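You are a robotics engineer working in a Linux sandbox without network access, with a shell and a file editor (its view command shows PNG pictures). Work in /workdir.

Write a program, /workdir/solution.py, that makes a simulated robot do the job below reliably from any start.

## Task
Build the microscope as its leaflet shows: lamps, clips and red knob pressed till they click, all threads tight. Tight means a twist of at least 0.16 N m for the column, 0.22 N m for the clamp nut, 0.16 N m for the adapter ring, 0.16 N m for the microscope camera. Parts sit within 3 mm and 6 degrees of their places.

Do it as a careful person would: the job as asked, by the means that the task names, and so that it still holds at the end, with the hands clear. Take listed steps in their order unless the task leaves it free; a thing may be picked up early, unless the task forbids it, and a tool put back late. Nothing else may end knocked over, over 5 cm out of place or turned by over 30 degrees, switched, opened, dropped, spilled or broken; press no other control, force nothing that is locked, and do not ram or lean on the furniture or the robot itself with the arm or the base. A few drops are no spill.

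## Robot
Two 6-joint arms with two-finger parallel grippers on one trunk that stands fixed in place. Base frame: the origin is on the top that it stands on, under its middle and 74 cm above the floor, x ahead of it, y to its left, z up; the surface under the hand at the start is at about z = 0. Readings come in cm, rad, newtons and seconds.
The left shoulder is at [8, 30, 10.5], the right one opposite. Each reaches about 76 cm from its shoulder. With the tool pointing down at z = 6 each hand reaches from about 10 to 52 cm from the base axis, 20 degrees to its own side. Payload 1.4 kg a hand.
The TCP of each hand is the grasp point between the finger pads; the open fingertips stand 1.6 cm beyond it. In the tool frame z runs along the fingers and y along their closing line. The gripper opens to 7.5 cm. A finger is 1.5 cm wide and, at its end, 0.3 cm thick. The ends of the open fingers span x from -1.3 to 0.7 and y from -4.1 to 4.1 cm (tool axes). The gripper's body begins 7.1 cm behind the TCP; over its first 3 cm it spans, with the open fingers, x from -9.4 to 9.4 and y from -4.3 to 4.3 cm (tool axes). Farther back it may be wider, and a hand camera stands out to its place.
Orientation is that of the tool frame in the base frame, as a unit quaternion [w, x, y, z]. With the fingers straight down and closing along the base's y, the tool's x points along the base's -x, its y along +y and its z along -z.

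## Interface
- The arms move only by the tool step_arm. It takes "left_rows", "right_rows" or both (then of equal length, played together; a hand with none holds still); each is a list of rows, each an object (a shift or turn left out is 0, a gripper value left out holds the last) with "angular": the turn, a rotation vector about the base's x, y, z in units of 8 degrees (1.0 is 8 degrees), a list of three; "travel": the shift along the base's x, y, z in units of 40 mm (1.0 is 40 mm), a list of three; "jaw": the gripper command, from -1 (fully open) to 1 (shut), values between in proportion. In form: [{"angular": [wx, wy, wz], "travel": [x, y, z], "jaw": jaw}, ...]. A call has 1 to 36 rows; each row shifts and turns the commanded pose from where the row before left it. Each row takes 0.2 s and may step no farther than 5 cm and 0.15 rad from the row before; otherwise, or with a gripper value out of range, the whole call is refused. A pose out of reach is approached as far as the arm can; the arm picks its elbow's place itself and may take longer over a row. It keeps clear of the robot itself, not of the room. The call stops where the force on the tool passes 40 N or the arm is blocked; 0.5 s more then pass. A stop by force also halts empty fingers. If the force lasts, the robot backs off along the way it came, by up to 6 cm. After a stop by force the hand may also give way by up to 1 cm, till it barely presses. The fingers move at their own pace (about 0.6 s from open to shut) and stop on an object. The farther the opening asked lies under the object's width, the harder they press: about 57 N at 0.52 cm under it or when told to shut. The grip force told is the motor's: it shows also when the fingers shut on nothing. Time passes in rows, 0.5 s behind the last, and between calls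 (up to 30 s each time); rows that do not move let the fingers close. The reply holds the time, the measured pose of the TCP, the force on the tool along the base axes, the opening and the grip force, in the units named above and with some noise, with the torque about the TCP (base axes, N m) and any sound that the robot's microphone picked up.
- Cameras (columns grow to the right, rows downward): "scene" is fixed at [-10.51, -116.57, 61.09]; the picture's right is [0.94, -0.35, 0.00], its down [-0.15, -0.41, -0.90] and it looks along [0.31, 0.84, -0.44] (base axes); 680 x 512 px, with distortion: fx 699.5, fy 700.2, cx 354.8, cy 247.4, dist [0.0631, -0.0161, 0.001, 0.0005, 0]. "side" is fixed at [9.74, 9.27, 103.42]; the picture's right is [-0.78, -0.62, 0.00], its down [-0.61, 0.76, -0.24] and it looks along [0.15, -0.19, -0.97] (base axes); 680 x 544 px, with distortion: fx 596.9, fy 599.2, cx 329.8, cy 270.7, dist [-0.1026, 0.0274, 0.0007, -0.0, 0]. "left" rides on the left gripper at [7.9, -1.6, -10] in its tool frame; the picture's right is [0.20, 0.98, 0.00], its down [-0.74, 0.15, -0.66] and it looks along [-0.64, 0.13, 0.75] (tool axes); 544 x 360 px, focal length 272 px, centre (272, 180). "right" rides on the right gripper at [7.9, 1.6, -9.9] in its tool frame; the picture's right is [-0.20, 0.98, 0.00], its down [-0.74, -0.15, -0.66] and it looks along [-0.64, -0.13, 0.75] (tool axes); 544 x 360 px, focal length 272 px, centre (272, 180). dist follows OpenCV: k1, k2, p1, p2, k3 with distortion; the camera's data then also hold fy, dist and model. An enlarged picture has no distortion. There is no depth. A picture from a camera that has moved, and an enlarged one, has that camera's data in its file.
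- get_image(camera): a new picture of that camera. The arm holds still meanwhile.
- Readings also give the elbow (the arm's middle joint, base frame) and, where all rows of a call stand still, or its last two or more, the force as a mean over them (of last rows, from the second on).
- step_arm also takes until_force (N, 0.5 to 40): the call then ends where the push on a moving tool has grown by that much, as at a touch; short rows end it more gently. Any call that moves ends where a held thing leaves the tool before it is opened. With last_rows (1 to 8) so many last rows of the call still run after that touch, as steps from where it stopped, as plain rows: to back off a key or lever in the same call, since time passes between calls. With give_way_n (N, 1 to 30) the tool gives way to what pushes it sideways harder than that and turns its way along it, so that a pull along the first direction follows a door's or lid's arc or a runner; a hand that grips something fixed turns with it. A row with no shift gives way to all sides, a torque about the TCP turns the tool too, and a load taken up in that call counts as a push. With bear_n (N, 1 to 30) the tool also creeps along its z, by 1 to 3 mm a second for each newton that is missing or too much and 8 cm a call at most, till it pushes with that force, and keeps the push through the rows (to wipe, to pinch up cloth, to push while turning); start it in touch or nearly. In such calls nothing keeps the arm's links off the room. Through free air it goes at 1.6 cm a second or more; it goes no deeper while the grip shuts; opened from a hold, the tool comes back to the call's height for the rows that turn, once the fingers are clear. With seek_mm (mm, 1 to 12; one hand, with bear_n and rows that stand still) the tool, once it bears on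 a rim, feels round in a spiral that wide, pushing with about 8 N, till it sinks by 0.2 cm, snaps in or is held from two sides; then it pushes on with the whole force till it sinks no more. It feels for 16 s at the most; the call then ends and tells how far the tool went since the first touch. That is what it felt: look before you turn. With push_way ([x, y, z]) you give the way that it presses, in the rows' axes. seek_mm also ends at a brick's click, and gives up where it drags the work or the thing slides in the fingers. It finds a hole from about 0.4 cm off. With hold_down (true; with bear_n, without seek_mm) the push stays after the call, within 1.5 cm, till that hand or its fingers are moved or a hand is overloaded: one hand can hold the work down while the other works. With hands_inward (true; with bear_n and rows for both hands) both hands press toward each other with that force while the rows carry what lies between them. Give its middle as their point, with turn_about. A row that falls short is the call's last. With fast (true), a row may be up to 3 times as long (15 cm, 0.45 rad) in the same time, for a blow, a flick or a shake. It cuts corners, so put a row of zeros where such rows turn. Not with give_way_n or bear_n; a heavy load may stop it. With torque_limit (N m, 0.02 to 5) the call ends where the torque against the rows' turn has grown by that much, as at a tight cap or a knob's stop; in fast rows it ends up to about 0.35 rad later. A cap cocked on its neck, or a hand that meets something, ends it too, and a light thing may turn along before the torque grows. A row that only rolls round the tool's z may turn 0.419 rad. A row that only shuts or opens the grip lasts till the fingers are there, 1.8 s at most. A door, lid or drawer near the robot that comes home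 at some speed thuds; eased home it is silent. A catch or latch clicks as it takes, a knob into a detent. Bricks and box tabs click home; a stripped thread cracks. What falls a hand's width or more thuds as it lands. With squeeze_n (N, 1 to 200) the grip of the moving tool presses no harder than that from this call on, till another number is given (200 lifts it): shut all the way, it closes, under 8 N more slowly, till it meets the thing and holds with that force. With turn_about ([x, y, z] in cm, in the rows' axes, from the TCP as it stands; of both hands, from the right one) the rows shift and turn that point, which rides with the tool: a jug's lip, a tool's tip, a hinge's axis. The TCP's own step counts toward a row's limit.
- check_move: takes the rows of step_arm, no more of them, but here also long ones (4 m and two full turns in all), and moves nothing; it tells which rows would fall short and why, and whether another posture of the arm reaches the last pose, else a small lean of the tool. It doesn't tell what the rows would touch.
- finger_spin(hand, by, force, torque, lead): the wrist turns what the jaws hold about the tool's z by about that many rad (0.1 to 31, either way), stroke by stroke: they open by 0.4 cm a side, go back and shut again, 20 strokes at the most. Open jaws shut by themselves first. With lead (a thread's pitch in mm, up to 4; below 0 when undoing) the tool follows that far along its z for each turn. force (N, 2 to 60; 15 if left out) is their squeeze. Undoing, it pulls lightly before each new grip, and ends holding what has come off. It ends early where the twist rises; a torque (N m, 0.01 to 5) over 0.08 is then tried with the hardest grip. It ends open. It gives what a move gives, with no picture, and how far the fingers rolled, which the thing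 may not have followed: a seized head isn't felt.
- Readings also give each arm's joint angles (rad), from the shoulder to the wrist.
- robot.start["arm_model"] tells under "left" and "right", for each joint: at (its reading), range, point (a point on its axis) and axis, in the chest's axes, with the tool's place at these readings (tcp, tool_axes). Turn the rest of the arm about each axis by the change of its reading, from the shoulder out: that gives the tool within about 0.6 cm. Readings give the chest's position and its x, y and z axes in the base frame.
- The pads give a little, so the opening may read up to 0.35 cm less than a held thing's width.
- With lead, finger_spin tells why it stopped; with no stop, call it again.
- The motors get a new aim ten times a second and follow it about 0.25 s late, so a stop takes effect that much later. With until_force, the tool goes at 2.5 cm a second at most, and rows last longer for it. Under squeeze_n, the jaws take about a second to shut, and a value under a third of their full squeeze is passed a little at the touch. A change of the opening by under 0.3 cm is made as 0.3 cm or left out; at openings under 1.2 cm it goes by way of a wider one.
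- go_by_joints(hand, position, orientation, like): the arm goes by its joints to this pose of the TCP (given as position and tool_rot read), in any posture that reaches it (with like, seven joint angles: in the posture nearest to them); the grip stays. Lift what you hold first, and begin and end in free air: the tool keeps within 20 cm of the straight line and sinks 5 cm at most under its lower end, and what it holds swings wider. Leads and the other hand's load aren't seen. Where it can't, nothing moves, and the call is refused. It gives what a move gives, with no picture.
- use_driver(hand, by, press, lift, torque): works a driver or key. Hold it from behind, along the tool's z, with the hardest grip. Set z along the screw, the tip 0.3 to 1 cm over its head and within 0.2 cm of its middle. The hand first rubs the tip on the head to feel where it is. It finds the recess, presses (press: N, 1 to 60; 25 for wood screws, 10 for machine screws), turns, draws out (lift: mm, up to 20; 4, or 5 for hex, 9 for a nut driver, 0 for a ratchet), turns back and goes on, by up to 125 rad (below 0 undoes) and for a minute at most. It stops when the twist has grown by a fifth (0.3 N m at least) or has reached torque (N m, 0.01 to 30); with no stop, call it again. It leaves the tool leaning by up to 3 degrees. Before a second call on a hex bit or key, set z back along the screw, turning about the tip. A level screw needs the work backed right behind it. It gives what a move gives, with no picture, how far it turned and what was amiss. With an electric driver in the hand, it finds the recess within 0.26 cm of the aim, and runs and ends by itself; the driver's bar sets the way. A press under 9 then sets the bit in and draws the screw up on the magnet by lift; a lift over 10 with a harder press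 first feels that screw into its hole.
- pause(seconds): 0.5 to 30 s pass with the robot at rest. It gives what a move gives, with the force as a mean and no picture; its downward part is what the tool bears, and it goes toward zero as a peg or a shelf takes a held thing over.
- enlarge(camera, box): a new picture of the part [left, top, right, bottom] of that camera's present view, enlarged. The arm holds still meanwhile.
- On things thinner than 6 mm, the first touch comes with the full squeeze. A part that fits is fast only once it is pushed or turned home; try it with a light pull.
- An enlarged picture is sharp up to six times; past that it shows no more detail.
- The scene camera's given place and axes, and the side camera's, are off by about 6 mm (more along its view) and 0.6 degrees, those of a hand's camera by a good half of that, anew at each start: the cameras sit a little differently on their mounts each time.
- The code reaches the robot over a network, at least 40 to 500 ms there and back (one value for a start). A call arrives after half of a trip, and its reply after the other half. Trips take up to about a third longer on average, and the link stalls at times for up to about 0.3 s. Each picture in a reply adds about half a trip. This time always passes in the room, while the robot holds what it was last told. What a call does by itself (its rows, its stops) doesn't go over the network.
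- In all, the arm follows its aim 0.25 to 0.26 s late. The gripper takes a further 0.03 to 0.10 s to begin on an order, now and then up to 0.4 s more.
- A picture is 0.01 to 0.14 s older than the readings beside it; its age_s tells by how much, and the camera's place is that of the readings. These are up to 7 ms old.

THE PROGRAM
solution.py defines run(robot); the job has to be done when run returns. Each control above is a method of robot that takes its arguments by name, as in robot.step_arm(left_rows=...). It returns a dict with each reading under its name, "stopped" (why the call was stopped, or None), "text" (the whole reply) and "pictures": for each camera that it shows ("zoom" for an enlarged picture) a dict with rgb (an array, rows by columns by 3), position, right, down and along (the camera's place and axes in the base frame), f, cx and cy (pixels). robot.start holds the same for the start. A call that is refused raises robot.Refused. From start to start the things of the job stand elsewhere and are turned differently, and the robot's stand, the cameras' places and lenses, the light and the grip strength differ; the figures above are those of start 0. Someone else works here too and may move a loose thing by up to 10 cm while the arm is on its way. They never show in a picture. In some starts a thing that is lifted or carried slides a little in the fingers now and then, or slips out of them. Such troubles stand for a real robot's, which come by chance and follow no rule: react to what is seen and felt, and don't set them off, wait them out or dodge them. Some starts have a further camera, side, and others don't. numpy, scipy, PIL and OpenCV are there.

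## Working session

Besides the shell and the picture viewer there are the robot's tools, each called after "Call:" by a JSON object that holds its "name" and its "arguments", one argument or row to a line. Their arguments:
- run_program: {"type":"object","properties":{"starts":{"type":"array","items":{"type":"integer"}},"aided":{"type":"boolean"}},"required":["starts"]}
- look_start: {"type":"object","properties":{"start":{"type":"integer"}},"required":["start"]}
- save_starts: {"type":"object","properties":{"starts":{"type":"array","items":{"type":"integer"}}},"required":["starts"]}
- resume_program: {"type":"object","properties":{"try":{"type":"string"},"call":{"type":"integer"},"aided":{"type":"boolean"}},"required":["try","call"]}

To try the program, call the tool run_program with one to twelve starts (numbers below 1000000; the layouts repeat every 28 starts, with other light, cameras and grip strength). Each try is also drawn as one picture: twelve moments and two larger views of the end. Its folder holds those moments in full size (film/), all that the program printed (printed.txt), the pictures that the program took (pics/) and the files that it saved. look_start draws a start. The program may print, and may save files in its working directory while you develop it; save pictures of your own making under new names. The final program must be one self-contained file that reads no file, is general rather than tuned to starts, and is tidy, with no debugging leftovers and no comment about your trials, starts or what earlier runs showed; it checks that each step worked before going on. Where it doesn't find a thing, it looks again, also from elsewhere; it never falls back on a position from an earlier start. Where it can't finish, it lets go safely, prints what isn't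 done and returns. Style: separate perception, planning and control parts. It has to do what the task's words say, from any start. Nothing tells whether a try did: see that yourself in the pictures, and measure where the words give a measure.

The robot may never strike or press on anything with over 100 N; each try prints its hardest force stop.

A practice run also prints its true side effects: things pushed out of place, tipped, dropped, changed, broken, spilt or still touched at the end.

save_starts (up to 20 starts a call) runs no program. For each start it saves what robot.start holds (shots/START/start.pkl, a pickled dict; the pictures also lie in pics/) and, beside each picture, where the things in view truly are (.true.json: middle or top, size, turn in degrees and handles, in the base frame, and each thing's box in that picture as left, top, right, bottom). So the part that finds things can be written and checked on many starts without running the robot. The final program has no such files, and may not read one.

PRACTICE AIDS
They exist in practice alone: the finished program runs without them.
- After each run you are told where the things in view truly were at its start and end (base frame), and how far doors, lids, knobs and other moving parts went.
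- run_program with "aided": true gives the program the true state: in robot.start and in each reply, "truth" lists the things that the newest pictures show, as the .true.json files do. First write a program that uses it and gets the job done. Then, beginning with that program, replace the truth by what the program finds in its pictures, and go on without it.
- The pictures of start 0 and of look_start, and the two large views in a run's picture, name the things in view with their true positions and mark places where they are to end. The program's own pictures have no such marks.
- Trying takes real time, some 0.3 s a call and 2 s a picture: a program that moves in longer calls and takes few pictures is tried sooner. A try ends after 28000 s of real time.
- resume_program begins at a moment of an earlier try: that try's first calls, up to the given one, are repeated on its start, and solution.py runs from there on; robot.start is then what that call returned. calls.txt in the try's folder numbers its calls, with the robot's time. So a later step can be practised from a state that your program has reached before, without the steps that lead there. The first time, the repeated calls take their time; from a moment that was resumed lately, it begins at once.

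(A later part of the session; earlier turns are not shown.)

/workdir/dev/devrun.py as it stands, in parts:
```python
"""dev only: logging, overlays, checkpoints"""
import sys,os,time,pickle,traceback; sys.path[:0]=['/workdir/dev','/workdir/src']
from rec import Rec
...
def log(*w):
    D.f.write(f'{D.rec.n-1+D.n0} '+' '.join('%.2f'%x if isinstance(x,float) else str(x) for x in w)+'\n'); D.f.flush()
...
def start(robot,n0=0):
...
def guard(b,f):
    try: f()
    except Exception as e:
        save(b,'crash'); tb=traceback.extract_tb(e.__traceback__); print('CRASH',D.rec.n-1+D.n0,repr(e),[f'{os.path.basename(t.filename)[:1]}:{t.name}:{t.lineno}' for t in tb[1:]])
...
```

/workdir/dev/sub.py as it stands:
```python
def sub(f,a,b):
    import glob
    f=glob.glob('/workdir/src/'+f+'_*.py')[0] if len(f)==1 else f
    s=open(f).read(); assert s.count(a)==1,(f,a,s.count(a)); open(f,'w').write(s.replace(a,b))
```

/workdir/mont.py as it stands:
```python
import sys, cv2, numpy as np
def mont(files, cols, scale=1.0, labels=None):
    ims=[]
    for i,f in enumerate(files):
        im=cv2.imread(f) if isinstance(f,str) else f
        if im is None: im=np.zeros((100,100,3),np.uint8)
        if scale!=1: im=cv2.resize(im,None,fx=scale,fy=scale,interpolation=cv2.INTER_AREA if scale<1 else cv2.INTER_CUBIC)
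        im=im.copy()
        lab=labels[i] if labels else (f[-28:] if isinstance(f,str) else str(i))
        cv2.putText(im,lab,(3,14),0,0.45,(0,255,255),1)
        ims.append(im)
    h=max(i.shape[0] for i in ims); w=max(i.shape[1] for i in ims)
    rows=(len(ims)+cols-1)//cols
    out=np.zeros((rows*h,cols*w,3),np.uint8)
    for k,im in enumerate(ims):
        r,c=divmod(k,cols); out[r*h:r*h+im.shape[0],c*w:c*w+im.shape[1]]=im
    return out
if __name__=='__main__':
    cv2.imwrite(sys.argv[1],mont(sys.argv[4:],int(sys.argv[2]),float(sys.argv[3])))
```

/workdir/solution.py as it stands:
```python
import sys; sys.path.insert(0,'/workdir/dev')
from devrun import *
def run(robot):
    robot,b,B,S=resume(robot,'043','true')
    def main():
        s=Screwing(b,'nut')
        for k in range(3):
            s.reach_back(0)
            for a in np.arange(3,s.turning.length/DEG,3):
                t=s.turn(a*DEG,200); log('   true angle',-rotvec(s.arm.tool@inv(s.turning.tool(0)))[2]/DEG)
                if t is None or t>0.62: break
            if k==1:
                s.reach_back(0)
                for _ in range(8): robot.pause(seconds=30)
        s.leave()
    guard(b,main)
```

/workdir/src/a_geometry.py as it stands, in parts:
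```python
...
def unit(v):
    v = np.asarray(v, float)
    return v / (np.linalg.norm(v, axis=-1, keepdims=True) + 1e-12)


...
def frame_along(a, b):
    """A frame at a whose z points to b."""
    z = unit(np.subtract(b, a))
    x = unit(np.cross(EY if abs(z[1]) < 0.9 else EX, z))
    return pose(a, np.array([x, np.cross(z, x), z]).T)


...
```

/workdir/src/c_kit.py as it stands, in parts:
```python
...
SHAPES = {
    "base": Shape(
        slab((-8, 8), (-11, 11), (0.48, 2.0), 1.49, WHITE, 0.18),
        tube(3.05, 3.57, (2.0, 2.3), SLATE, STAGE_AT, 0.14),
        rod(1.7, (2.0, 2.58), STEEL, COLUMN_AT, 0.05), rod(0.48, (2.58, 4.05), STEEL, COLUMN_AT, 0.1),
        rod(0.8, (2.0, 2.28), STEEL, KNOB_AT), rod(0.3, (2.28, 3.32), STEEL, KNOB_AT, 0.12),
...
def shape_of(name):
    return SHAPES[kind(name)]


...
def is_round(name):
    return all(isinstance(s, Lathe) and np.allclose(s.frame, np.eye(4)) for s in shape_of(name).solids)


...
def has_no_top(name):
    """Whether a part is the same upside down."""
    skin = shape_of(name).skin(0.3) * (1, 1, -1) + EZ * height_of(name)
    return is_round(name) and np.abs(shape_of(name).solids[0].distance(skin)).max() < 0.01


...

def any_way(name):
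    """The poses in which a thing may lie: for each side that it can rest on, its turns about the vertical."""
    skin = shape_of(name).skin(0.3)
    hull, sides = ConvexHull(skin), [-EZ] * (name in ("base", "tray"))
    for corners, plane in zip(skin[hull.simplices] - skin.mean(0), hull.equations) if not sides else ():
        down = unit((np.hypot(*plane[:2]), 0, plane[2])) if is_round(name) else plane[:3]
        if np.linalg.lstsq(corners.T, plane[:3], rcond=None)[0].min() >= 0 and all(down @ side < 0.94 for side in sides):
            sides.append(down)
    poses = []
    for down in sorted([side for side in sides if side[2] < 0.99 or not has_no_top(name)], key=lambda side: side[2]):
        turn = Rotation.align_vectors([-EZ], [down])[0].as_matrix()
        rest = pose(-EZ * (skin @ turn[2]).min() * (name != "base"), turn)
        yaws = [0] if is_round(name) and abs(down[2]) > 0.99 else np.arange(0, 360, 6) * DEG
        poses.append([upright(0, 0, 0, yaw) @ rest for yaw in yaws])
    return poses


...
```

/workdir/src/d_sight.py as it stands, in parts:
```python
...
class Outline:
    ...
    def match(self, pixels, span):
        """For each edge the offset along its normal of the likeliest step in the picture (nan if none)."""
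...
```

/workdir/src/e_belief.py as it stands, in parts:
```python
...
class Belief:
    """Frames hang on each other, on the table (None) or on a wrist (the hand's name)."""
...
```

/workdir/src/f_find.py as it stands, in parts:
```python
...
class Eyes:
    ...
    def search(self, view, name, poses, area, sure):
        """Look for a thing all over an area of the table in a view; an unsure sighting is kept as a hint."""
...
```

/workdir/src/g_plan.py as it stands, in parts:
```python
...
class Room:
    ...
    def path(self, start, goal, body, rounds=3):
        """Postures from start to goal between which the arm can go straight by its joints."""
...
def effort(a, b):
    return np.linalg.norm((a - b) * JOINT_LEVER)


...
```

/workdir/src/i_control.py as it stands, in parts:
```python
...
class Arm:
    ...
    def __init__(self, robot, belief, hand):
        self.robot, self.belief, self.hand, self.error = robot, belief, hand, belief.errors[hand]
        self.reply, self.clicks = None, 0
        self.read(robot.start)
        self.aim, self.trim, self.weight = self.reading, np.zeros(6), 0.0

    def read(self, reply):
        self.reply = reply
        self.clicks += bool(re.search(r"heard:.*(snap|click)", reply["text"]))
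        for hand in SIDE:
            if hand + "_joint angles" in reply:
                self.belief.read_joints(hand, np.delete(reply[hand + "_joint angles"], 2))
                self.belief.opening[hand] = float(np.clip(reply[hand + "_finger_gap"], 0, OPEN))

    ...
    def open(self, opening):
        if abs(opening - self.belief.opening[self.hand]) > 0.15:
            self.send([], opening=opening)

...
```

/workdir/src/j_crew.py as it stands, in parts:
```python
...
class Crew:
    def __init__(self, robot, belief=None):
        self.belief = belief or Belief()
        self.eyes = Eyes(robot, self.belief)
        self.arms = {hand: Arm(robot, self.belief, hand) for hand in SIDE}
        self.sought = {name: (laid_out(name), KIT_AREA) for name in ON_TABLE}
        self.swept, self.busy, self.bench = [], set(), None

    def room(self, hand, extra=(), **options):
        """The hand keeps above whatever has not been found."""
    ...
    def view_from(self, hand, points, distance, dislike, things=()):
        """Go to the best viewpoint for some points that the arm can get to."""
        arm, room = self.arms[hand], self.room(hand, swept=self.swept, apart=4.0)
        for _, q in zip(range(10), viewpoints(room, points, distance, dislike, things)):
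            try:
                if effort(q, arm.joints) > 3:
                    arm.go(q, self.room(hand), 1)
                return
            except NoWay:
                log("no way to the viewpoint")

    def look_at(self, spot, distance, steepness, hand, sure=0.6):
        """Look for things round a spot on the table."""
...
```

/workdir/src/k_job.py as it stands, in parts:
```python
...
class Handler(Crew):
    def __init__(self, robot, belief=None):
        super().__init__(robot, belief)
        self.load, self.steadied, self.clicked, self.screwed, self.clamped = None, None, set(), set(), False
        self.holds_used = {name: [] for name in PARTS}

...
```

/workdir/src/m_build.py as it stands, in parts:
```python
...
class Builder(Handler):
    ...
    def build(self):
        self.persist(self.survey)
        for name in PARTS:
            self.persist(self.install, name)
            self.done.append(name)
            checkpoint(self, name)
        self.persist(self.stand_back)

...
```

```bash
cd /workdir; cat dev/sub.py dev/st.py dev/rec.py; python - <<'E'
import sys; sys.path[:0]=['dev','src']
from sub import sub
old=open('src/c_kit.py').read()
a=old.index('def any_way(name):'); b=old.index('    poses = []\n    for down in sorted')
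sub('c',old[a:b],'''def stable_sides(name):
    """The directions in a part that may point down when it lies on the table."""
    skin = shape_of(name).skin(0.3)
    hull, sides = ConvexHull(skin), []
    corners = skin[hull.vertices] - skin.mean(0)
    for normal in sorted(hull.equations[:, :3], key=lambda normal: (corners @ normal).max()):
        down = unit((np.hypot(*normal[:2]), 0, normal[2])) if is_round(name) else normal
        rocked = [frame_along((0, 0, 0), down)[:3, :3] @ unit((np.cos(a), np.sin(a), 4)) for a in np.arange(12) * 30 * DEG]
        if all(down @ side < 0.9 for side in sides) and (corners @ np.transpose(rocked)).max(0).min() > 0.995 * (corners @ down).max():
            sides.append(down)
    return sorted([side for side in sides if side[2] < 0.99 or not has_no_top(name)], key=lambda side: side[2])


def any_way(name):
    """The poses in which a thing may lie: for each side that it can rest on, its turns about the vertical."""
    skin = shape_of(name).skin(0.3)
''')
sub('c','''    poses = []
    for down in sorted([side for side in sides if side[2] < 0.99 or not has_no_top(name)], key=lambda side: side[2]):
''','''    poses = []
    for down in [-EZ] if name in ("base", "tray") else stable_sides(name):
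''')
from c_kit import *
import time
for n in SHAPES:
    t=time.time(); s=stable_sides(n); print(n,len(s),[np.round(x,2).tolist() for x in s],'%.1f'%(time.time()-t))
E
```

```text
def sub(f,a,b):
    import glob
    f=glob.glob('/workdir/src/'+f+'_*.py')[0] if len(f)==1 else f
    s=open(f).read(); assert s.count(a)==1,(f,a,s.count(a)); open(f,'w').write(s.replace(a,b))
"""python dev/st.py FIRST [LAST] [-n N]: where each run got to"""
import sys,glob,re,os
A=sys.argv[1:]; N=0
if '-n' in A: i=A.index('-n'); N=int(A[i+1]); del A[i:i+2]
for d in sorted(glob.glob('/workdir/runs/*')):
    k=int(os.path.basename(d).split('_')[0])
    if not int(A[0])<=k<=int(A[1] if len(A)>1 else 1e6) or not os.path.exists(d+'/log.txt'): continue
    L=[l for l in open(d+'/log.txt') if ' fit ' not in l]
    saved=[l.split("SAVED")[1].strip() for l in L if 'SAVED' in l and 'crash' not in l]
    print(os.path.basename(d),'last:',saved[-1] if saved else '-',L[-1].split()[0] if L else '',
          {w:sum(w in l for l in L) for w in ('TROUBLE','DETOUR','wiggled','REDO') if any(w in l for l in L)})
    for l in [l for l in L if 'TROUBLE' in l][:6]+(L[-N:] if N else []): print('    ',re.sub(r'(?<![\d.])(-?)0\.',r'\1.',' '.join(l.split()))[:200])
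"""dev only: record every call"""
import pickle, time, numpy as np, cv2, os
class Rec:
    def __init__(s, robot):
        s._r=robot; s.start=robot.start; s.Refused=robot.Refused; s.f=open('rec.pkl','wb'); s.n=0
        os.makedirs('im',exist_ok=True); s._save('start',{},robot.start)
    def _save(s,name,kw,r):
        d=dict(r); d['pictures']={}
        for c,p in r.get('pictures',{}).items():
            p=dict(p); fn=f'im/{s.n:04d}_{c}.jpg'; cv2.imwrite(fn,p.pop('rgb')[:,:,::-1],[cv2.IMWRITE_JPEG_QUALITY,98,cv2.IMWRITE_JPEG_SAMPLING_FACTOR,cv2.IMWRITE_JPEG_SAMPLING_FACTOR_444]); p['file']=fn; d['pictures'][c]=p
        pickle.dump((s.n,name,kw,d),s.f); s.f.flush(); s.n+=1
    def note(s,**kw):
        pickle.dump((s.n,'note',kw,{}),s.f); s.f.flush()
    def __getattr__(s,name):
        f=getattr(s._r,name)
        def g(**kw):
            r=f(**kw); s._save(name,kw,r); return r
        return g
def load(d):
    out=[]
    with open(d+'/rec.pkl','rb') as f:
        while True:
            try: e=pickle.load(f)
            except EOFError: break
            for p in e[3].get('pictures',{}).values(): p['file']=d+'/'+p['file']
            out.append(e)
    return out
def pic(p):
    p=dict(p); p['rgb']=cv2.imread(p['file'])[:,:,::-1].copy(); return p
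base 2 [[-0.0, -0.0, -1.0], [-0.09, -0.08, 0.99]] 1.5
tray 2 [[-0.0, -0.0, -1.0], [0.03, -0.02, 1.0]] 1.6
knob 3 [[0.0, 0.0, -1.0], [1.0, 0.0, -0.0], [0.0, 0.0, 1.0]] 0.1
plate 1 [[0.0, 0.0, -1.0]] 0.2
clip 7 [[-0.0, -0.14, -0.99], [0.0, 0.87, -0.49], [1.0, -0.05, 0.0], [-1.0, -0.05, -0.0], [-0.0, 1.0, 0.0], [0.27, -0.31, 0.91], [-0.27, -0.31, 0.91]] 0.0
lamp 4 [[-0.01, -0.91, -0.42], [0.57, -0.72, -0.4], [-1.0, -0.0, -0.0], [1.0, -0.0, -0.0]] 0.1
column 2 [[0.0, 0.0, -1.0], [1.0, 0.0, 0.03]] 0.1
collar 2 [[0.0, 0.0, -1.0], [1.0, 0.0, 0.0]] 0.1
lamp bracket 4 [[-0.0, -0.0, -1.0], [-0.99, 0.16, 0.0], [0.99, 0.16, -0.0], [-0.0, -0.09, 1.0]] 0.2
spacer 2 [[0.0, 0.0, -1.0], [1.0, 0.0, -0.0]] 0.1
ring light 3 [[0.0, 0.0, -1.0], [1.0, 0.0, -0.0], [0.0, 0.0, 1.0]] 0.1
focus arm 6 [[-0.0, -0.0, -1.0], [-1.0, -0.0, -0.0], [1.0, -0.0, -0.0], [0.81, 0.01, 0.59], [-0.8, 0.01, 0.59], [0.0, -0.09, 1.0]] 0.3
screen bracket 4 [[-0.0, -0.0, -1.0], [0.04, 1.0, -0.0], [0.04, -1.0, 0.0], [-0.0, -0.0, 1.0]] 0.4
washer 1 [[0.0, 0.0, -1.0]] 0.1
nut 4 [[0.0, 0.0, -1.0], [0.79, 0.0, -0.61], [1.0, 0.0, 0.0], [0.0, 0.0, 1.0]] 0.2
lens 3 [[0.0, 0.0, -1.0], [1.0, 0.0, -0.07], [0.0, 0.0, 1.0]] 0.3
adapter 3 [[0.0, 0.0, -1.0], [1.0, 0.0, -0.0], [0.0, 0.0, 1.0]] 0.1
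camera 10 [[-0.0, -0.0, -1.0], [-0.82, -0.0, -0.58], [-0.0, 0.82, -0.58], [0.0, -0.82, -0.58], [0.82, 0.0, -0.57], [-1.0, 0.0, 0.0], [0.0, 1.0, 0.0], [0.0, -1.0, 0.0], [1.0, -0.0, 0.0], [0.0, 0.0, 1.0]] 0.3
monitor 6 [[-0.0, -0.0, -1.0], [0.0, -1.0, 0.0], [0.0, 1.0, -0.0], [-1.0, -0.0, -0.0], [1.0, -0.0, -0.0], [-0.0, -0.0, 1.0]] 0.2
```

```bash
cd /workdir; cat > dev/build.py <<'E'
"""python dev/build.py [OUT]: join src/*.py into one file without the logging"""
import ast,glob,re,sys
out=[]
for f in sorted(glob.glob('/workdir/src/[a-z]_*.py')):
    s=open(f).read(); L=s.split('\n'); drop=set()
    for n in ast.walk(ast.parse(s)):
        kill=(isinstance(n,ast.Expr) and isinstance(n.value,ast.Call) and getattr(n.value.func,'id','') in('log','checkpoint')
              or isinstance(n,ast.FunctionDef) and n.name in('log','checkpoint')
              or isinstance(n,ast.Assign) and getattr(n.targets[0],'id','')=='SHOW'
              or isinstance(n,ast.ImportFrom) and re.match('[a-z]_',n.module))
        if kill: drop|=set(range(n.lineno-1,n.end_lineno))
    out.append('\n'.join(l for i,l in enumerate(L) if i not in drop).strip('\n'))
head=open('/workdir/src/HEAD.txt').read().strip('\n')
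s=re.sub(r'\n{4,}','\n\n\n',head+'\n\n'+'\n\n\n'.join(out)+'\n')
s=s.replace('def __init__(self, robot, belief=None):','def __init__(self, robot):').replace('super().__init__(robot, belief)','super().__init__(robot)').replace('belief or Belief()','Belief()')
ast.parse(s); assert 'SHOW' not in s and not re.search(r'(?<![.\w])log\(',s)
open(sys.argv[1] if len(sys.argv)>1 else '/workdir/solution.py','w').write(s); print(len(s.split('\n')),'lines')
E
cat > src/HEAD.txt <<'E'
"""Builds the microscope kit with two arms and the cameras on their hands.

Perception fits models of the parts to the edges in the pictures and keeps the places of all things, together with the
errors of the arms' readings, in one Kalman filter.  Planning picks holds, viewpoints and free paths from that belief.
Control leads the soft arms along them.  The job puts the parts home in the leaflet's order, checks each by sight,
sound or twist, and looks and tries again where a step has not come off."""
E
cat > dev/probe.py <<'E'
import sys; sys.path.insert(0,'/workdir/dev')
from devrun import *
def run(robot):
    b=Builder(start(robot)); guard(b,b.build)
E
python - <<'E'
import sys; sys.path[:0]=['/workdir/dev','/workdir/src']
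from sub import sub
sub('j','''            try:
                if effort(q, arm.joints) > 3:
                    arm.go(q, self.room(hand), 1)
                return
            except NoWay:
                log("no way to the viewpoint")
''','''            with suppress(NoWay):
                if effort(q, arm.joints) > 3:
                    arm.go(q, self.room(hand), 1)
                return
''')
s=open('/workdir/src/l_screw.py').read(); a=s.index('    def back_off'); b=s.index('    def leave')
sub('l',s[a:b],'')
E
python dev/build.py /workdir/v/sol.py && cd v && python -c "import sol; print('ok')"; cd ..; cp dev/probe.py solution.py; python -m pyflakes v/sol.py 2>&1 | head; df -h /workdir | tail -1; du -sh runs; free -m
```

```text
2957 lines
ok
python3.13: No module named pyflakes
/dev/vda        252G  2.8G   79G   4% /
1023M	runs
               total        used        free      shared  buff/cache   available
Mem:            3984         343        3612          13         254        3641
Swap:              0           0           0
```

Call:
{"name": "run_program", "arguments": {
  "starts": [5,7,8,9,10,11]
}}

```text
start 5: the program ran to its end; ended at 3266 s after 1655 calls; force stops 0; side effects: none; picture: runs/045_start5/film.png
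truly, at the start (base frame, cm): microscope base middle [28.3, -7.0, 2.0], turned -91.0 degrees; stage plate middle [25.8, -40.7, 1.8], turned -81.0 degrees; collar middle [18.5, 8.9, 0.6], turned -92.0 degrees; lamp bracket middle [29.8, 8.3, 1.0], turned -90.0 degrees; ring light middle [42.9, -20.8, 1.1], turned -88.0 degrees; spacer tube middle [32.1, 19.2, 2.3], turned -93.0 degrees; focus arm middle [30.8, -20.6, 2.0], turned -87.0 degrees; screen bracket middle [42.6, 14.3, 0.9], turned -93.0 degrees; brass washer middle [26.0, -32.3, 1.7], turned -81.0 degrees; zoom lens middle [37.5, 27.2, 4.8], turned -105.0 degrees; small monitor middle [41.1, -39.2, 4.4], turned -81.0 degrees; stage clip middle [34.1, -39.8, 1.9], turned -81.0 degrees; spot lamp middle [32.1, -30.3, 4.4], turned -81.0 degrees; stage clip middle [34.9, -44.3, 1.9], turned -81.0 degrees; spot lamp middle [32.9, -35.0, 4.4], turned -81.0 degrees; dimmer knob middle [28.4, 14.4, 0.9], turned -95.0 degrees
truly, at the end (base frame, cm): microscope base middle [28.9, -6.4, 2.0], turned -86.0 degrees; stage plate middle [26.4, -6.5, 2.3], turned 47.0 degrees; collar middle [36.4, -5.9, 8.2], turned -65.0 degrees; lamp bracket middle [31.2, -8.4, 9.8], turned -65.0 degrees; ring light middle [27.4, -10.1, 10.2], turned -68.0 degrees; spacer tube middle [36.4, -5.9, 13.0], turned -101.0 degrees; focus arm middle [31.0, -5.7, 17.3], turned -92.0 degrees; screen bracket middle [34.7, -12.6, 20.2], turned -104.0 degrees; brass washer middle [36.4, -5.8, 21.0], turned -21.0 degrees; zoom lens middle [26.4, -5.6, 17.0], turned 69.0 degrees; small monitor middle [41.1, -39.2, 4.4], turned -81.0 degrees; stage clip middle [28.8, -4.2, 3.1], turned -87.0 degrees; spot lamp middle [31.6, -0.4, 5.6],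 turned -87.0 degrees; stage clip middle [29.0, -8.6, 3.1], turned -87.0 degrees; spot lamp middle [32.3, -12.0, 5.6], turned -87.0 degrees; dimmer knob middle [20.8, -12.7, 3.2], turned 155.0 degrees
CRASH 1655 Trouble('the lens is not to be found') ['m:build:16', 'm:persist:188', 'm:persist:183', 'm:install:23', 'j:find:165']

start 7: the program ran to its end; ended at 2119 s after 1193 calls; force stops 0; side effects: none; picture: runs/045_start7/film.png
truly, at the start (base frame, cm): microscope base middle [35.1, -7.1, 2.0], turned -83.0 degrees; stage plate middle [32.9, -38.5, 1.8], turned -89.0 degrees; collar middle [11.4, 4.8, 0.6], turned -58.0 degrees; lamp bracket middle [30.7, 8.9, 1.0], turned -91.0 degrees; ring light middle [43.5, -21.2, 1.1], turned -84.0 degrees; spacer tube middle [24.4, 16.8, 2.3], turned -81.0 degrees; focus arm middle [29.6, -21.2, 2.0], turned -90.0 degrees; screen bracket middle [44.1, 15.5, 0.9], turned -75.0 degrees; brass washer middle [34.3, -30.3, 1.7], turned -89.0 degrees; zoom lens middle [35.7, 22.8, 4.8], turned -95.0 degrees; small monitor middle [48.3, -39.1, 4.4], turned -89.0 degrees; stage clip middle [41.3, -38.8, 1.9], turned -89.0 degrees; spot lamp middle [40.6, -29.1, 4.4], turned -89.0 degrees; stage clip middle [41.4, -43.3, 1.9], turned -89.0 degrees; spot lamp middle [40.7, -33.8, 4.4], turned -89.0 degrees; dimmer knob middle [30.9, 15.8, 0.9], turned -77.0 degrees
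truly, at the end (base frame, cm): microscope base middle [35.0, -7.1, 2.0], turned -83.0 degrees; stage plate middle [32.4, -7.4, 2.3], turned 29.0 degrees; collar middle [42.5, -6.3, 8.2], turned -91.0 degrees; lamp bracket middle [36.7, -6.2, 9.8], turned -90.0 degrees; ring light middle [32.4, -6.2, 10.1], turned -89.0 degrees; spacer tube middle [42.4, -6.3, 13.0], turned -78.0 degrees; focus arm middle [37.0, -6.0, 17.2], turned -92.0 degrees; screen bracket middle [42.4, -13.1, 20.2], turned -91.0 degrees; brass washer middle [42.5, -6.3, 21.0], turned -74.0 degrees; zoom lens middle [32.4, -5.8, 16.9], turned -107.0 degrees; small monitor middle [48.2, -39.1, 4.4], turned -88.0 degrees; stage clip middle [34.7, -5.0, 3.1], turned -83.0 degrees; spot lamp middle [37.3, -1.0, 5.6], turned -83.0 degrees; stage clip middle [35.3, -9.3, 3.1], turned -83.0 degrees; spot lamp middle [38.7, -12.5, 5.6], turned -85.0 degrees; dimmer knob middle [27.3, -13.9, 3.2], turned -112.0 degrees
CRASH 1193 NoWay('no way to take the focus arm') ['m:build:16', 'm:persist:188', 'm:persist:183', 'm:install:28', 'm:finish:44', 'm:secure:133', 'm:true_arms:127', 'm:set_right:60', 'k:grasp:95', 'k:close_on:69', 'k:hover:64']

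start 8: the program ran to its end; ended at 963 s after 593 calls; force stops 0; side effects: scope shelf is still touched; picture: runs/045_start8/film.png
truly, at the start (base frame, cm): microscope base middle [38.0, -6.9, 2.0], turned -99.0 degrees; stage plate middle [31.4, -38.3, 1.8], turned -98.0 degrees; collar middle [22.0, 19.1, 0.6], turned -103.0 degrees; lamp bracket middle [27.0, 9.2, 1.0], turned -90.0 degrees; ring light middle [43.2, -21.0, 1.1], turned -94.0 degrees; spacer tube middle [30.5, 16.4, 2.3], turned -97.0 degrees; focus arm middle [29.2, -21.2, 2.0], turned -89.0 degrees; screen bracket middle [43.9, 16.0, 0.9], turned -80.0 degrees; brass washer middle [34.1, -30.5, 1.7], turned -98.0 degrees; zoom lens middle [33.5, 23.3, 4.8], turned -108.0 degrees; small monitor middle [46.5, -41.5, 4.4], turned -98.0 degrees; stage clip middle [39.6, -40.0, 1.9], turned -98.0 degrees; spot lamp middle [40.5, -30.4, 4.4], turned -98.0 degrees; stage clip middle [39.0, -44.5, 1.9], turned -98.0 degrees; spot lamp middle [39.9, -35.0, 4.4], turned -98.0 degrees; dimmer knob middle [35.9, 16.5, 0.9], turned -78.0 degrees
truly, at the end (base frame, cm): microscope base middle [38.0, -6.9, 2.0], turned -99.0 degrees; stage plate middle [35.5, -6.5, 2.3], turned 12.0 degrees; collar middle [45.4, -8.0, 8.2], turned -144.0 degrees; lamp bracket middle [39.7, -7.1, 9.6], turned -99.0 degrees; ring light middle [35.6, -6.4, 9.9], turned -122.0 degrees; spacer tube middle [45.4, -8.1, 13.1], turned -113.0 degrees; focus arm middle [40.0, -7.2, 17.3], turned -99.0 degrees; screen bracket middle [44.3, 15.8, 2.2], turned -79.0 degrees; brass washer middle [34.1, -30.5, 1.7], turned -98.0 degrees; zoom lens middle [33.5, 23.3, 4.8], turned -108.0 degrees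; small monitor middle [46.5, -41.5, 4.4], turned -98.0 degrees; stage clip middle [38.3, -4.7, 3.1], turned -99.0 degrees; spot lamp middle [41.9, -1.6, 5.6], turned -99.0 degrees; stage clip middle [37.7, -9.0, 3.1], turned -99.0 degrees; spot lamp middle [40.1, -13.1, 5.6], turned -99.0 degrees; dimmer knob middle [28.7, -11.3, 3.2], turned -34.0 degrees
CRASH 593 NoWay('no hold in which the screen bracket can be put home') ['m:build:16', 'm:persist:188', 'm:persist:183', 'm:install:26', 'k:fetch:161']

start 9: the program ran to its end; ended at 2089 s after 1211 calls; force stops 0; side effects: none; picture: runs/045_start9/film.png
truly, at the start (base frame, cm): microscope base middle [28.9, -5.9, 2.0], turned -94.0 degrees; stage plate middle [21.2, -38.7, 1.8], turned -100.0 degrees; collar middle [12.2, 5.6, 0.6], turned -108.0 degrees; lamp bracket middle [28.0, 8.3, 1.0], turned -95.0 degrees; ring light middle [43.0, -21.2, 1.1], turned -90.0 degrees; spacer tube middle [31.5, 15.5, 2.3], turned -86.0 degrees; focus arm middle [29.8, -20.4, 2.0], turned -83.0 degrees; screen bracket middle [43.8, 17.0, 0.9], turned -84.0 degrees; brass washer middle [24.2, -30.9, 1.7], turned -100.0 degrees; zoom lens middle [31.1, 21.7, 4.8], turned -96.0 degrees; small monitor middle [36.2, -42.4, 4.4], turned -100.0 degrees; stage clip middle [29.3, -40.7, 1.9], turned -100.0 degrees; spot lamp middle [30.6, -31.1, 4.4], turned -100.0 degrees; stage clip middle [28.6, -45.1, 1.9], turned -100.0 degrees; spot lamp middle [29.8, -35.7, 4.4], turned -100.0 degrees; dimmer knob middle [49.7, 11.4, 0.9], turned -60.0 degrees
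truly, at the end (base frame, cm): microscope base middle [33.3, 27.1, 2.5], turned 19.0 degrees; stage plate middle [34.0, 24.7, 2.8], turned 176.0 degrees; collar middle [30.5, 34.0, 8.7], turned -42.0 degrees; lamp bracket middle [34.0, 29.4, 10.4], turned 38.0 degrees; ring light middle [36.5, 26.1, 10.8], turned 58.0 degrees; spacer tube middle [30.2, 33.9, 13.5], turned -40.0 degrees; focus arm middle [33.5, 29.8, 17.8], turned 42.0 degrees; screen bracket middle [34.8, 38.3, 21.0], turned 42.0 degrees; brass washer middle [29.7, 33.7, 21.4], turned 97.0 degrees; zoom lens middle [24.4, 22.7, 4.8], turned -85.0 degrees; small monitor middle [36.1, -42.4, 4.4], turned -100.0 degrees; stage clip middle [31.1, 26.3, 3.4], turned 18.0 degrees; spot lamp middle [26.6, 28.0, 5.7], turned 18.0 degrees; stage clip middle [35.3, 27.7, 3.7], turned 19.0 degrees; spot lamp middle [37.6, 31.7, 6.5], turned 19.0 degrees; dimmer knob middle [41.4, 20.9, 4.0], turned 79.0 degrees
CRASH 1211 Trouble('the left hand was stopped: joint 4 at its end (1 is at the shoulder)') ['m:build:16', 'm:persist:188', 'm:persist:182', 'm:recover:171', 'm:clear_hands:162', 'j:withdraw:100', 'i:line:132']

start 10: the program ran to its end; ended at 1738 s after 971 calls; force stops 0; side effects: none; picture: runs/045_start10/film.png
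truly, at the start (base frame, cm): microscope base middle [36.8, -7.1, 2.0], turned -97.0 degrees; stage plate middle [22.5, -40.0, 1.8], turned -94.0 degrees; collar middle [20.9, 18.0, 0.6], turned -85.0 degrees; lamp bracket middle [30.2, 7.3, 1.0], turned -90.0 degrees; ring light middle [41.1, -21.6, 1.1], turned -102.0 degrees; spacer tube middle [26.4, 14.9, 2.3], turned -107.0 degrees; focus arm middle [25.1, -23.5, 2.0], turned -92.0 degrees; screen bracket middle [45.8, 14.8, 0.9], turned -82.0 degrees; brass washer middle [24.7, -31.9, 1.7], turned -94.0 degrees; zoom lens middle [36.0, 21.7, 4.8], turned -68.0 degrees; small monitor middle [37.8, -42.1, 4.4], turned -94.0 degrees; stage clip middle [30.8, -41.1, 1.9], turned -94.0 degrees; spot lamp middle [31.1, -31.4, 4.4], turned -94.0 degrees; stage clip middle [30.5, -45.6, 1.9], turned -94.0 degrees; spot lamp middle [30.7, -36.1, 4.4], turned -94.0 degrees; dimmer knob middle [33.0, 15.5, 0.9], turned -86.0 degrees
truly, at the end (base frame, cm): microscope base middle [36.8, -7.1, 2.0], turned -97.0 degrees; stage plate middle [34.3, -6.8, 2.3], turned 20.0 degrees; collar middle [44.2, -8.1, 8.3], turned -123.0 degrees; lamp bracket middle [38.5, -7.3, 9.6], turned -98.0 degrees; ring light middle [34.2, -6.6, 9.9], turned -131.0 degrees; spacer tube middle [44.2, -8.1, 13.1], turned 177.0 degrees; focus arm middle [38.8, -7.3, 17.3], turned -98.0 degrees; screen bracket middle [45.8, 14.8, 0.9], turned -82.0 degrees; brass washer middle [24.7, -31.9, 1.7], turned -94.0 degrees; zoom lens middle [36.0, 21.7, 4.8], turned -68.0 degrees; small monitor middle [37.8, -42.1, 4.4], turned -94.0 degrees; stage clip middle [37.0, -4.9, 3.1], turned -97.0 degrees; spot lamp middle [40.5, -1.7, 5.6], turned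 -98.0 degrees; stage clip middle [36.5, -9.3, 3.1], turned -98.0 degrees; spot lamp middle [39.0, -13.2, 5.6], turned -97.0 degrees; dimmer knob middle [27.6, -11.7, 3.2], turned 175.0 degrees
CRASH 971 NoWay('no way to take the screen bracket') ['m:build:16', 'm:persist:188', 'm:persist:183', 'm:install:26', 'k:fetch:150', 'k:pick_up:104', 'k:grasp:95', 'k:close_on:69', 'k:hover:64']

start 11: the program ran to its end; ended at 111 s after 43 calls; force stops 0; side effects: none; picture: runs/045_start11/film.png
truly, at the start (base frame, cm): microscope base middle [34.8, -5.9, 2.0], turned -89.0 degrees; stage plate middle [30.1, -40.0, 1.8], turned -92.0 degrees; collar middle [30.3, 22.3, 0.6], turned -51.0 degrees; lamp bracket middle [26.3, 8.0, 1.0], turned -90.0 degrees; ring light middle [35.5, -20.1, 1.1], turned -96.0 degrees; spacer tube middle [21.9, 15.7, 2.3], turned -85.0 degrees; focus arm middle [22.8, -20.3, 2.0], turned -80.0 degrees; screen bracket middle [46.3, 13.0, 0.9], turned -82.0 degrees; brass washer middle [32.0, -31.9, 1.7], turned -92.0 degrees; zoom lens middle [41.2, 26.5, 4.8], turned -72.0 degrees; small monitor middle [45.4, -41.6, 4.4], turned -92.0 degrees; stage clip middle [38.4, -40.8, 1.9], turned -92.0 degrees; spot lamp middle [38.4, -31.1, 4.4], turned -92.0 degrees; stage clip middle [38.3, -45.3, 1.9], turned -92.0 degrees; spot lamp middle [38.2, -35.8, 4.4], turned -92.0 degrees; dimmer knob middle [29.9, 16.7, 0.9], turned -91.0 degrees
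truly, at the end (base frame, cm): microscope base middle [34.8, -5.9, 2.0], turned -89.0 degrees; stage plate middle [30.1, -40.0, 1.8], turned -92.0 degrees; collar middle [30.3, 22.3, 0.6], turned -51.0 degrees; lamp bracket middle [26.3, 8.0, 1.0], turned -90.0 degrees; ring light middle [35.5, -20.1, 1.1], turned -96.0 degrees; spacer tube middle [21.9, 15.7, 2.3], turned -85.0 degrees; focus arm middle [22.8, -20.3, 2.0], turned -80.0 degrees; screen bracket middle [46.3, 13.0, 0.9], turned -82.0 degrees; brass washer middle [32.0, -31.9, 1.7], turned -92.0 degrees; zoom lens middle [41.2, 26.5, 4.8], turned -72.0 degrees; small monitor middle [45.4, -41.6, 4.4], turned -92.0 degrees; stage clip middle [38.4, -40.8, 1.9], turned -92.0 degrees; spot lamp middle [38.4, -31.1, 4.4], turned -92.0 degrees; stage clip middle [38.3, -45.3, 1.9], turned -92.0 degrees; spot lamp middle [38.2, -35.8, 4.4], turned -92.0 degrees; dimmer knob middle [36.2, 14.2, 0.9], turned -94.0 degrees
CRASH 43 NoWay('no way to take the knob') ['m:build:16', 'm:persist:188', 'm:persist:183', 'm:install:26', 'k:fetch:150', 'k:pick_up:104', 'k:grasp:95', 'k:close_on:69', 'k:hover:64']
```

```bash
cd /workdir; python dev/st.py 45 45; cat dev/lg.py dev/ov.py | head -60
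```

```text
045_start10 last: trouble971 wall 1502 cpu 314 971 {'TROUBLE': 15, 'wiggled': 2}
     81 TROUBLE the lamp bracket is not to be found
     163 TROUBLE the lamp bracket is not to be found
     245 TROUBLE the lamp bracket is not to be found
     327 TROUBLE the lamp bracket is not to be found
     409 TROUBLE the lamp bracket is not to be found
     749 TROUBLE the right hand was stopped: the arm can't take that pose from this posture
045_start11 last: trouble43 wall 148 cpu 56 43 {'TROUBLE': 8}
     28 TROUBLE the knob is not where it should be
     31 TROUBLE no way to take the knob
     33 TROUBLE no way to take the knob
     35 TROUBLE no way to take the knob
     37 TROUBLE no way to take the knob
     39 TROUBLE no way to take the knob
045_start5 last: trouble1655 wall 5339 cpu 615 1655 {'TROUBLE': 12, 'DETOUR': 1, 'wiggled': 2, 'REDO': 8}
     602 TROUBLE the left arm was stopped on its way: stopped in row 5 (left hand): the held thing left the tool; the commanded pose is now the measured one
     653 TROUBLE the right hand was stopped: the arm would meet the robot's body
     1002 TROUBLE the lamp bracket doesn't stay true
     1127 TROUBLE the left hand was stopped: the arm would meet the robot's body
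     1237 TROUBLE the left arm was stopped on its way: the arm would meet the robot's body
     1362 TROUBLE the right hand was stopped: joint 4 at its end (1 is at the shoulder)
045_start7 last: trouble1193 wall 3282 cpu 250 1193 {'TROUBLE': 9, 'DETOUR': 2, 'wiggled': 3, 'REDO': 7}
     855 TROUBLE the left hand was stopped: the arm would meet the robot's body
     963 TROUBLE the left hand was stopped: the arm would meet the robot's body
     1133 TROUBLE no way to take the focus arm
     1143 TROUBLE no way to take the focus arm
     1153 TROUBLE no way to take the focus arm
     1163 TROUBLE no way to take the focus arm
045_start8 last: trouble593 wall 1028 cpu 174 593 {'TROUBLE': 8, 'wiggled': 1}
     578 TROUBLE no hold in which the screen bracket can be put home
     580 TROUBLE no hold in which the screen bracket can be put home
     582 TROUBLE no hold in which the screen bracket can be put home
     584 TROUBLE no hold in which the screen bracket can be put home
     586 TROUBLE no hold in which the screen bracket can be put home
     588 TROUBLE no hold in which the screen bracket can be put home
045_start9 last: trouble1211 wall 3477 cpu 331 1211 {'TROUBLE': 10, 'DETOUR': 1, 'wiggled': 1, 'REDO': 9}
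     379 TROUBLE the column doesn't get tight
     645 TROUBLE the screen bracket is not where it should be
     1035 TROUBLE the focus arm doesn't stay true
     1126 TROUBLE the base is not where it should be
     1168 TROUBLE the base is not to be found
     1203 TROUBLE the base is not to be found
"""python dev/lg.py RUN[_startS] [from to] [-a|-q] [-g REGEX]: log with fits folded (only doubtful ones unless -a)"""
import sys,glob,re
V=sys.argv[1:]; G=None
if '-g' in V: i=V.index('-g'); G=V[i+1]; del V[i:i+2]
def rundir(r): return sorted(glob.glob('/workdir/runs/'+(r.replace('.','_start') if '.' in r else r+'*')))[-1]
d=rundir(V[0]); A=[a for a in V[1:] if a[0]!='-']
a,b=(int(A[0]),int(A[1])) if A else (0,1e9); buf=''
for l in open(d+'/log.txt'):
    w=l.split()
    if not w[0].isdigit() or not a<=int(w[0])<=b or G and not re.search(G,l): continue
    if w[1]=='fit':
        if '-a' in V or 'BAD' in l and '-q' not in V: buf+=' | '+w[0]+' '.join(w[2:]).replace('BAD','X')
    else:
        if buf: print('  ',buf[:500]); buf=''
        print(re.sub(r'(?<![\d.])(-?)0\.',r'\1.',' '.join(w))[:260])
if buf: print('  ',buf[:500])
"""python dev/ov.py RUN n n n : pictures with fit overlays -> v/a.png"""
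import sys,glob; sys.path[:0]=['/workdir/dev','/workdir']
from rec import *
from mont import mont
d=sorted(glob.glob('/workdir/runs/'+(sys.argv[1].replace('.','_start') if '.' in sys.argv[1] else sys.argv[1]+'*')))[-1]; L=load(d); n0=int(open(d+'/log.txt').readline().split()[0]) if 0 else 0
import os
if os.path.exists(d+'/n0'): n0=int(open(d+'/n0').read())
if os.path.exists('/workdir/v/a.png'): os.remove('/workdir/v/a.png')
P=sorted(e[0] for e in L if e[1] in('get_image','enlarge')); used=[]
ims=[]; labs=[]; plain='-p' in sys.argv
for n in [int(a)-n0 for a in sys.argv[2:] if a[0]!='-']:
    n=min([k for k in P if k not in used],key=lambda k:abs(k-n-.1)); used.append(n)
    im=cv2.imread(glob.glob(f'{d}/im/{n:04d}_*')[0]); im=(255*(im/255.)**.85).astype(np.uint8)
    for e in L:
        if e[1]=='note' and e[2].get('n')==n and not plain:
            for p,ok in zip(e[2]['px'],e[2]['ok']): cv2.circle(im,tuple((p*16).round().astype(int).tolist()),10,(0,255,0) if ok else (255,0,255),-1,cv2.LINE_AA,4)
    ims.append(im); labs.append(str(n+n0))
cv2.imwrite('/workdir/v/a.png',mont(ims,min(3,len(ims)) if len(ims)!=4 else 2,1 if len(ims)<3 else .8,labs))
```

```bash
cd /workdir; for s in 5 7 8 9 10; do echo "== $s"; grep SAVED runs/045_start$s/log.txt | grep -v trouble | awk '{printf "%s:%s(%s) ", $3,$1,$(NF)}'; echo; done; python dev/lg.py 045.11 | tail -40
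```

```text
== 5
knob:84(52) plate:116(60) clip:157(67) clip:204(76) lamp:243(82) lamp:281(88) column:367(105) collar:407(111) lamp:487(126) spacer:523(132) ring:553(139) focus:588(144) screen:647(159) washer:684(165) nut:1083(274) lens:1120(280) adapter:1235(297) crash:1655(615) 
== 7
knob:55(33) plate:100(43) clip:148(52) clip:183(59) lamp:232(66) lamp:269(72) column:374(89) collar:407(94) lamp:445(99) spacer:479(106) ring:509(113) focus:545(120) screen:601(130) washer:631(135) nut:813(168) lens:848(174) adapter:956(189) crash:1193(250) 
== 8
knob:95(50) plate:126(58) clip:159(64) clip:198(70) lamp:236(77) lamp:270(83) column:393(98) collar:427(102) lamp:464(108) spacer:501(114) ring:533(121) focus:567(127) crash:593(174) 
== 9
knob:52(31) plate:84(39) clip:122(45) clip:163(52) lamp:201(60) lamp:235(65) column:434(90) collar:469(94) lamp:536(107) spacer:570(114) ring:601(120) focus:638(127) screen:699(153) washer:728(158) crash:1211(331) 
== 10
knob:497(219) plate:528(226) clip:560(231) clip:595(236) lamp:628(242) lamp:663(247) column:765(263) collar:800(267) lamp:836(273) spacer:875(282) ring:922(293) focus:957(299) crash:971(314) 
5 found base [ 34.29 -5.94 -. -. -.01 -89.29]
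7 found lamp bracket [ 31.08 8.53 -. .04 -.01 -91.18]
7 found camera [ 12.77 20.61 -. -. -. -75.52]
7 found collar [29.59 22.94 -. . . . ]
7 found knob [29.04 17.29 -. -. . -.11]
7 found spacer [20.95 16.47 -. .01 -. .19]
9 found screen bracket [ 44.74 19.85 -. .01 .03 -81.31]
9 found nut [19.94 22.11 . -. . -.19]
11 found adapter [24.37 30.49 . -. . .11]
13 found focus arm [ 27.49 -19.62 . -.03 .01 -79.24]
    | 15r collar 18 1.00/0.3 X
15 found ring light [ 34.43 -20.46 -. .01 . -.03]
17 found tray [ 36.04 -38.7 -. .01 -.04 -92.73]
    | 17r lamp 1 13 1.00/0.9 X | 19r washer 59 0.29/0.8 X
19 looking for lens [40.59 26.85 4.75]
21 found lens [40.7 26.1 -. .02 . . ]
23 TAKE knob left 14.00 324.00 .40 (0, 0)
    | 24l knob 80 0.00/0.0 X | 25l knob 300 0.00/0.0 X | 25l knob 300 0.01/2.1 X | 27r lamp bracket 300 0.43/3.1 X | 27r knob 47 0.13/0.4 X | 28r knob 216 0.10/2.3 X | 28r knob 207 0.13/3.0 X
28 TROUBLE the knob is not where it should be
28 SAVED trouble28 wall 97 cpu 29
    | 31l column 12 0.83/0.2 X
31 found knob [ 35.42 14.01 1.67 -.01 180.01 -. ]
31 TROUBLE no way to take the knob
31 SAVED trouble31 wall 107 cpu 35
33 TROUBLE no way to take the knob
33 SAVED trouble33 wall 114 cpu 39
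35 TROUBLE no way to take the knob
35 SAVED trouble35 wall 122 cpu 42
37 TROUBLE no way to take the knob
37 SAVED trouble37 wall 128 cpu 46
39 TROUBLE no way to take the knob
39 SAVED trouble39 wall 135 cpu 49
41 TROUBLE no way to take the knob
41 SAVED trouble41 wall 141 cpu 52
43 TROUBLE no way to take the knob
43 SAVED trouble43 wall 148 cpu 56
43 SAVED crash wall 148 cpu 56
```

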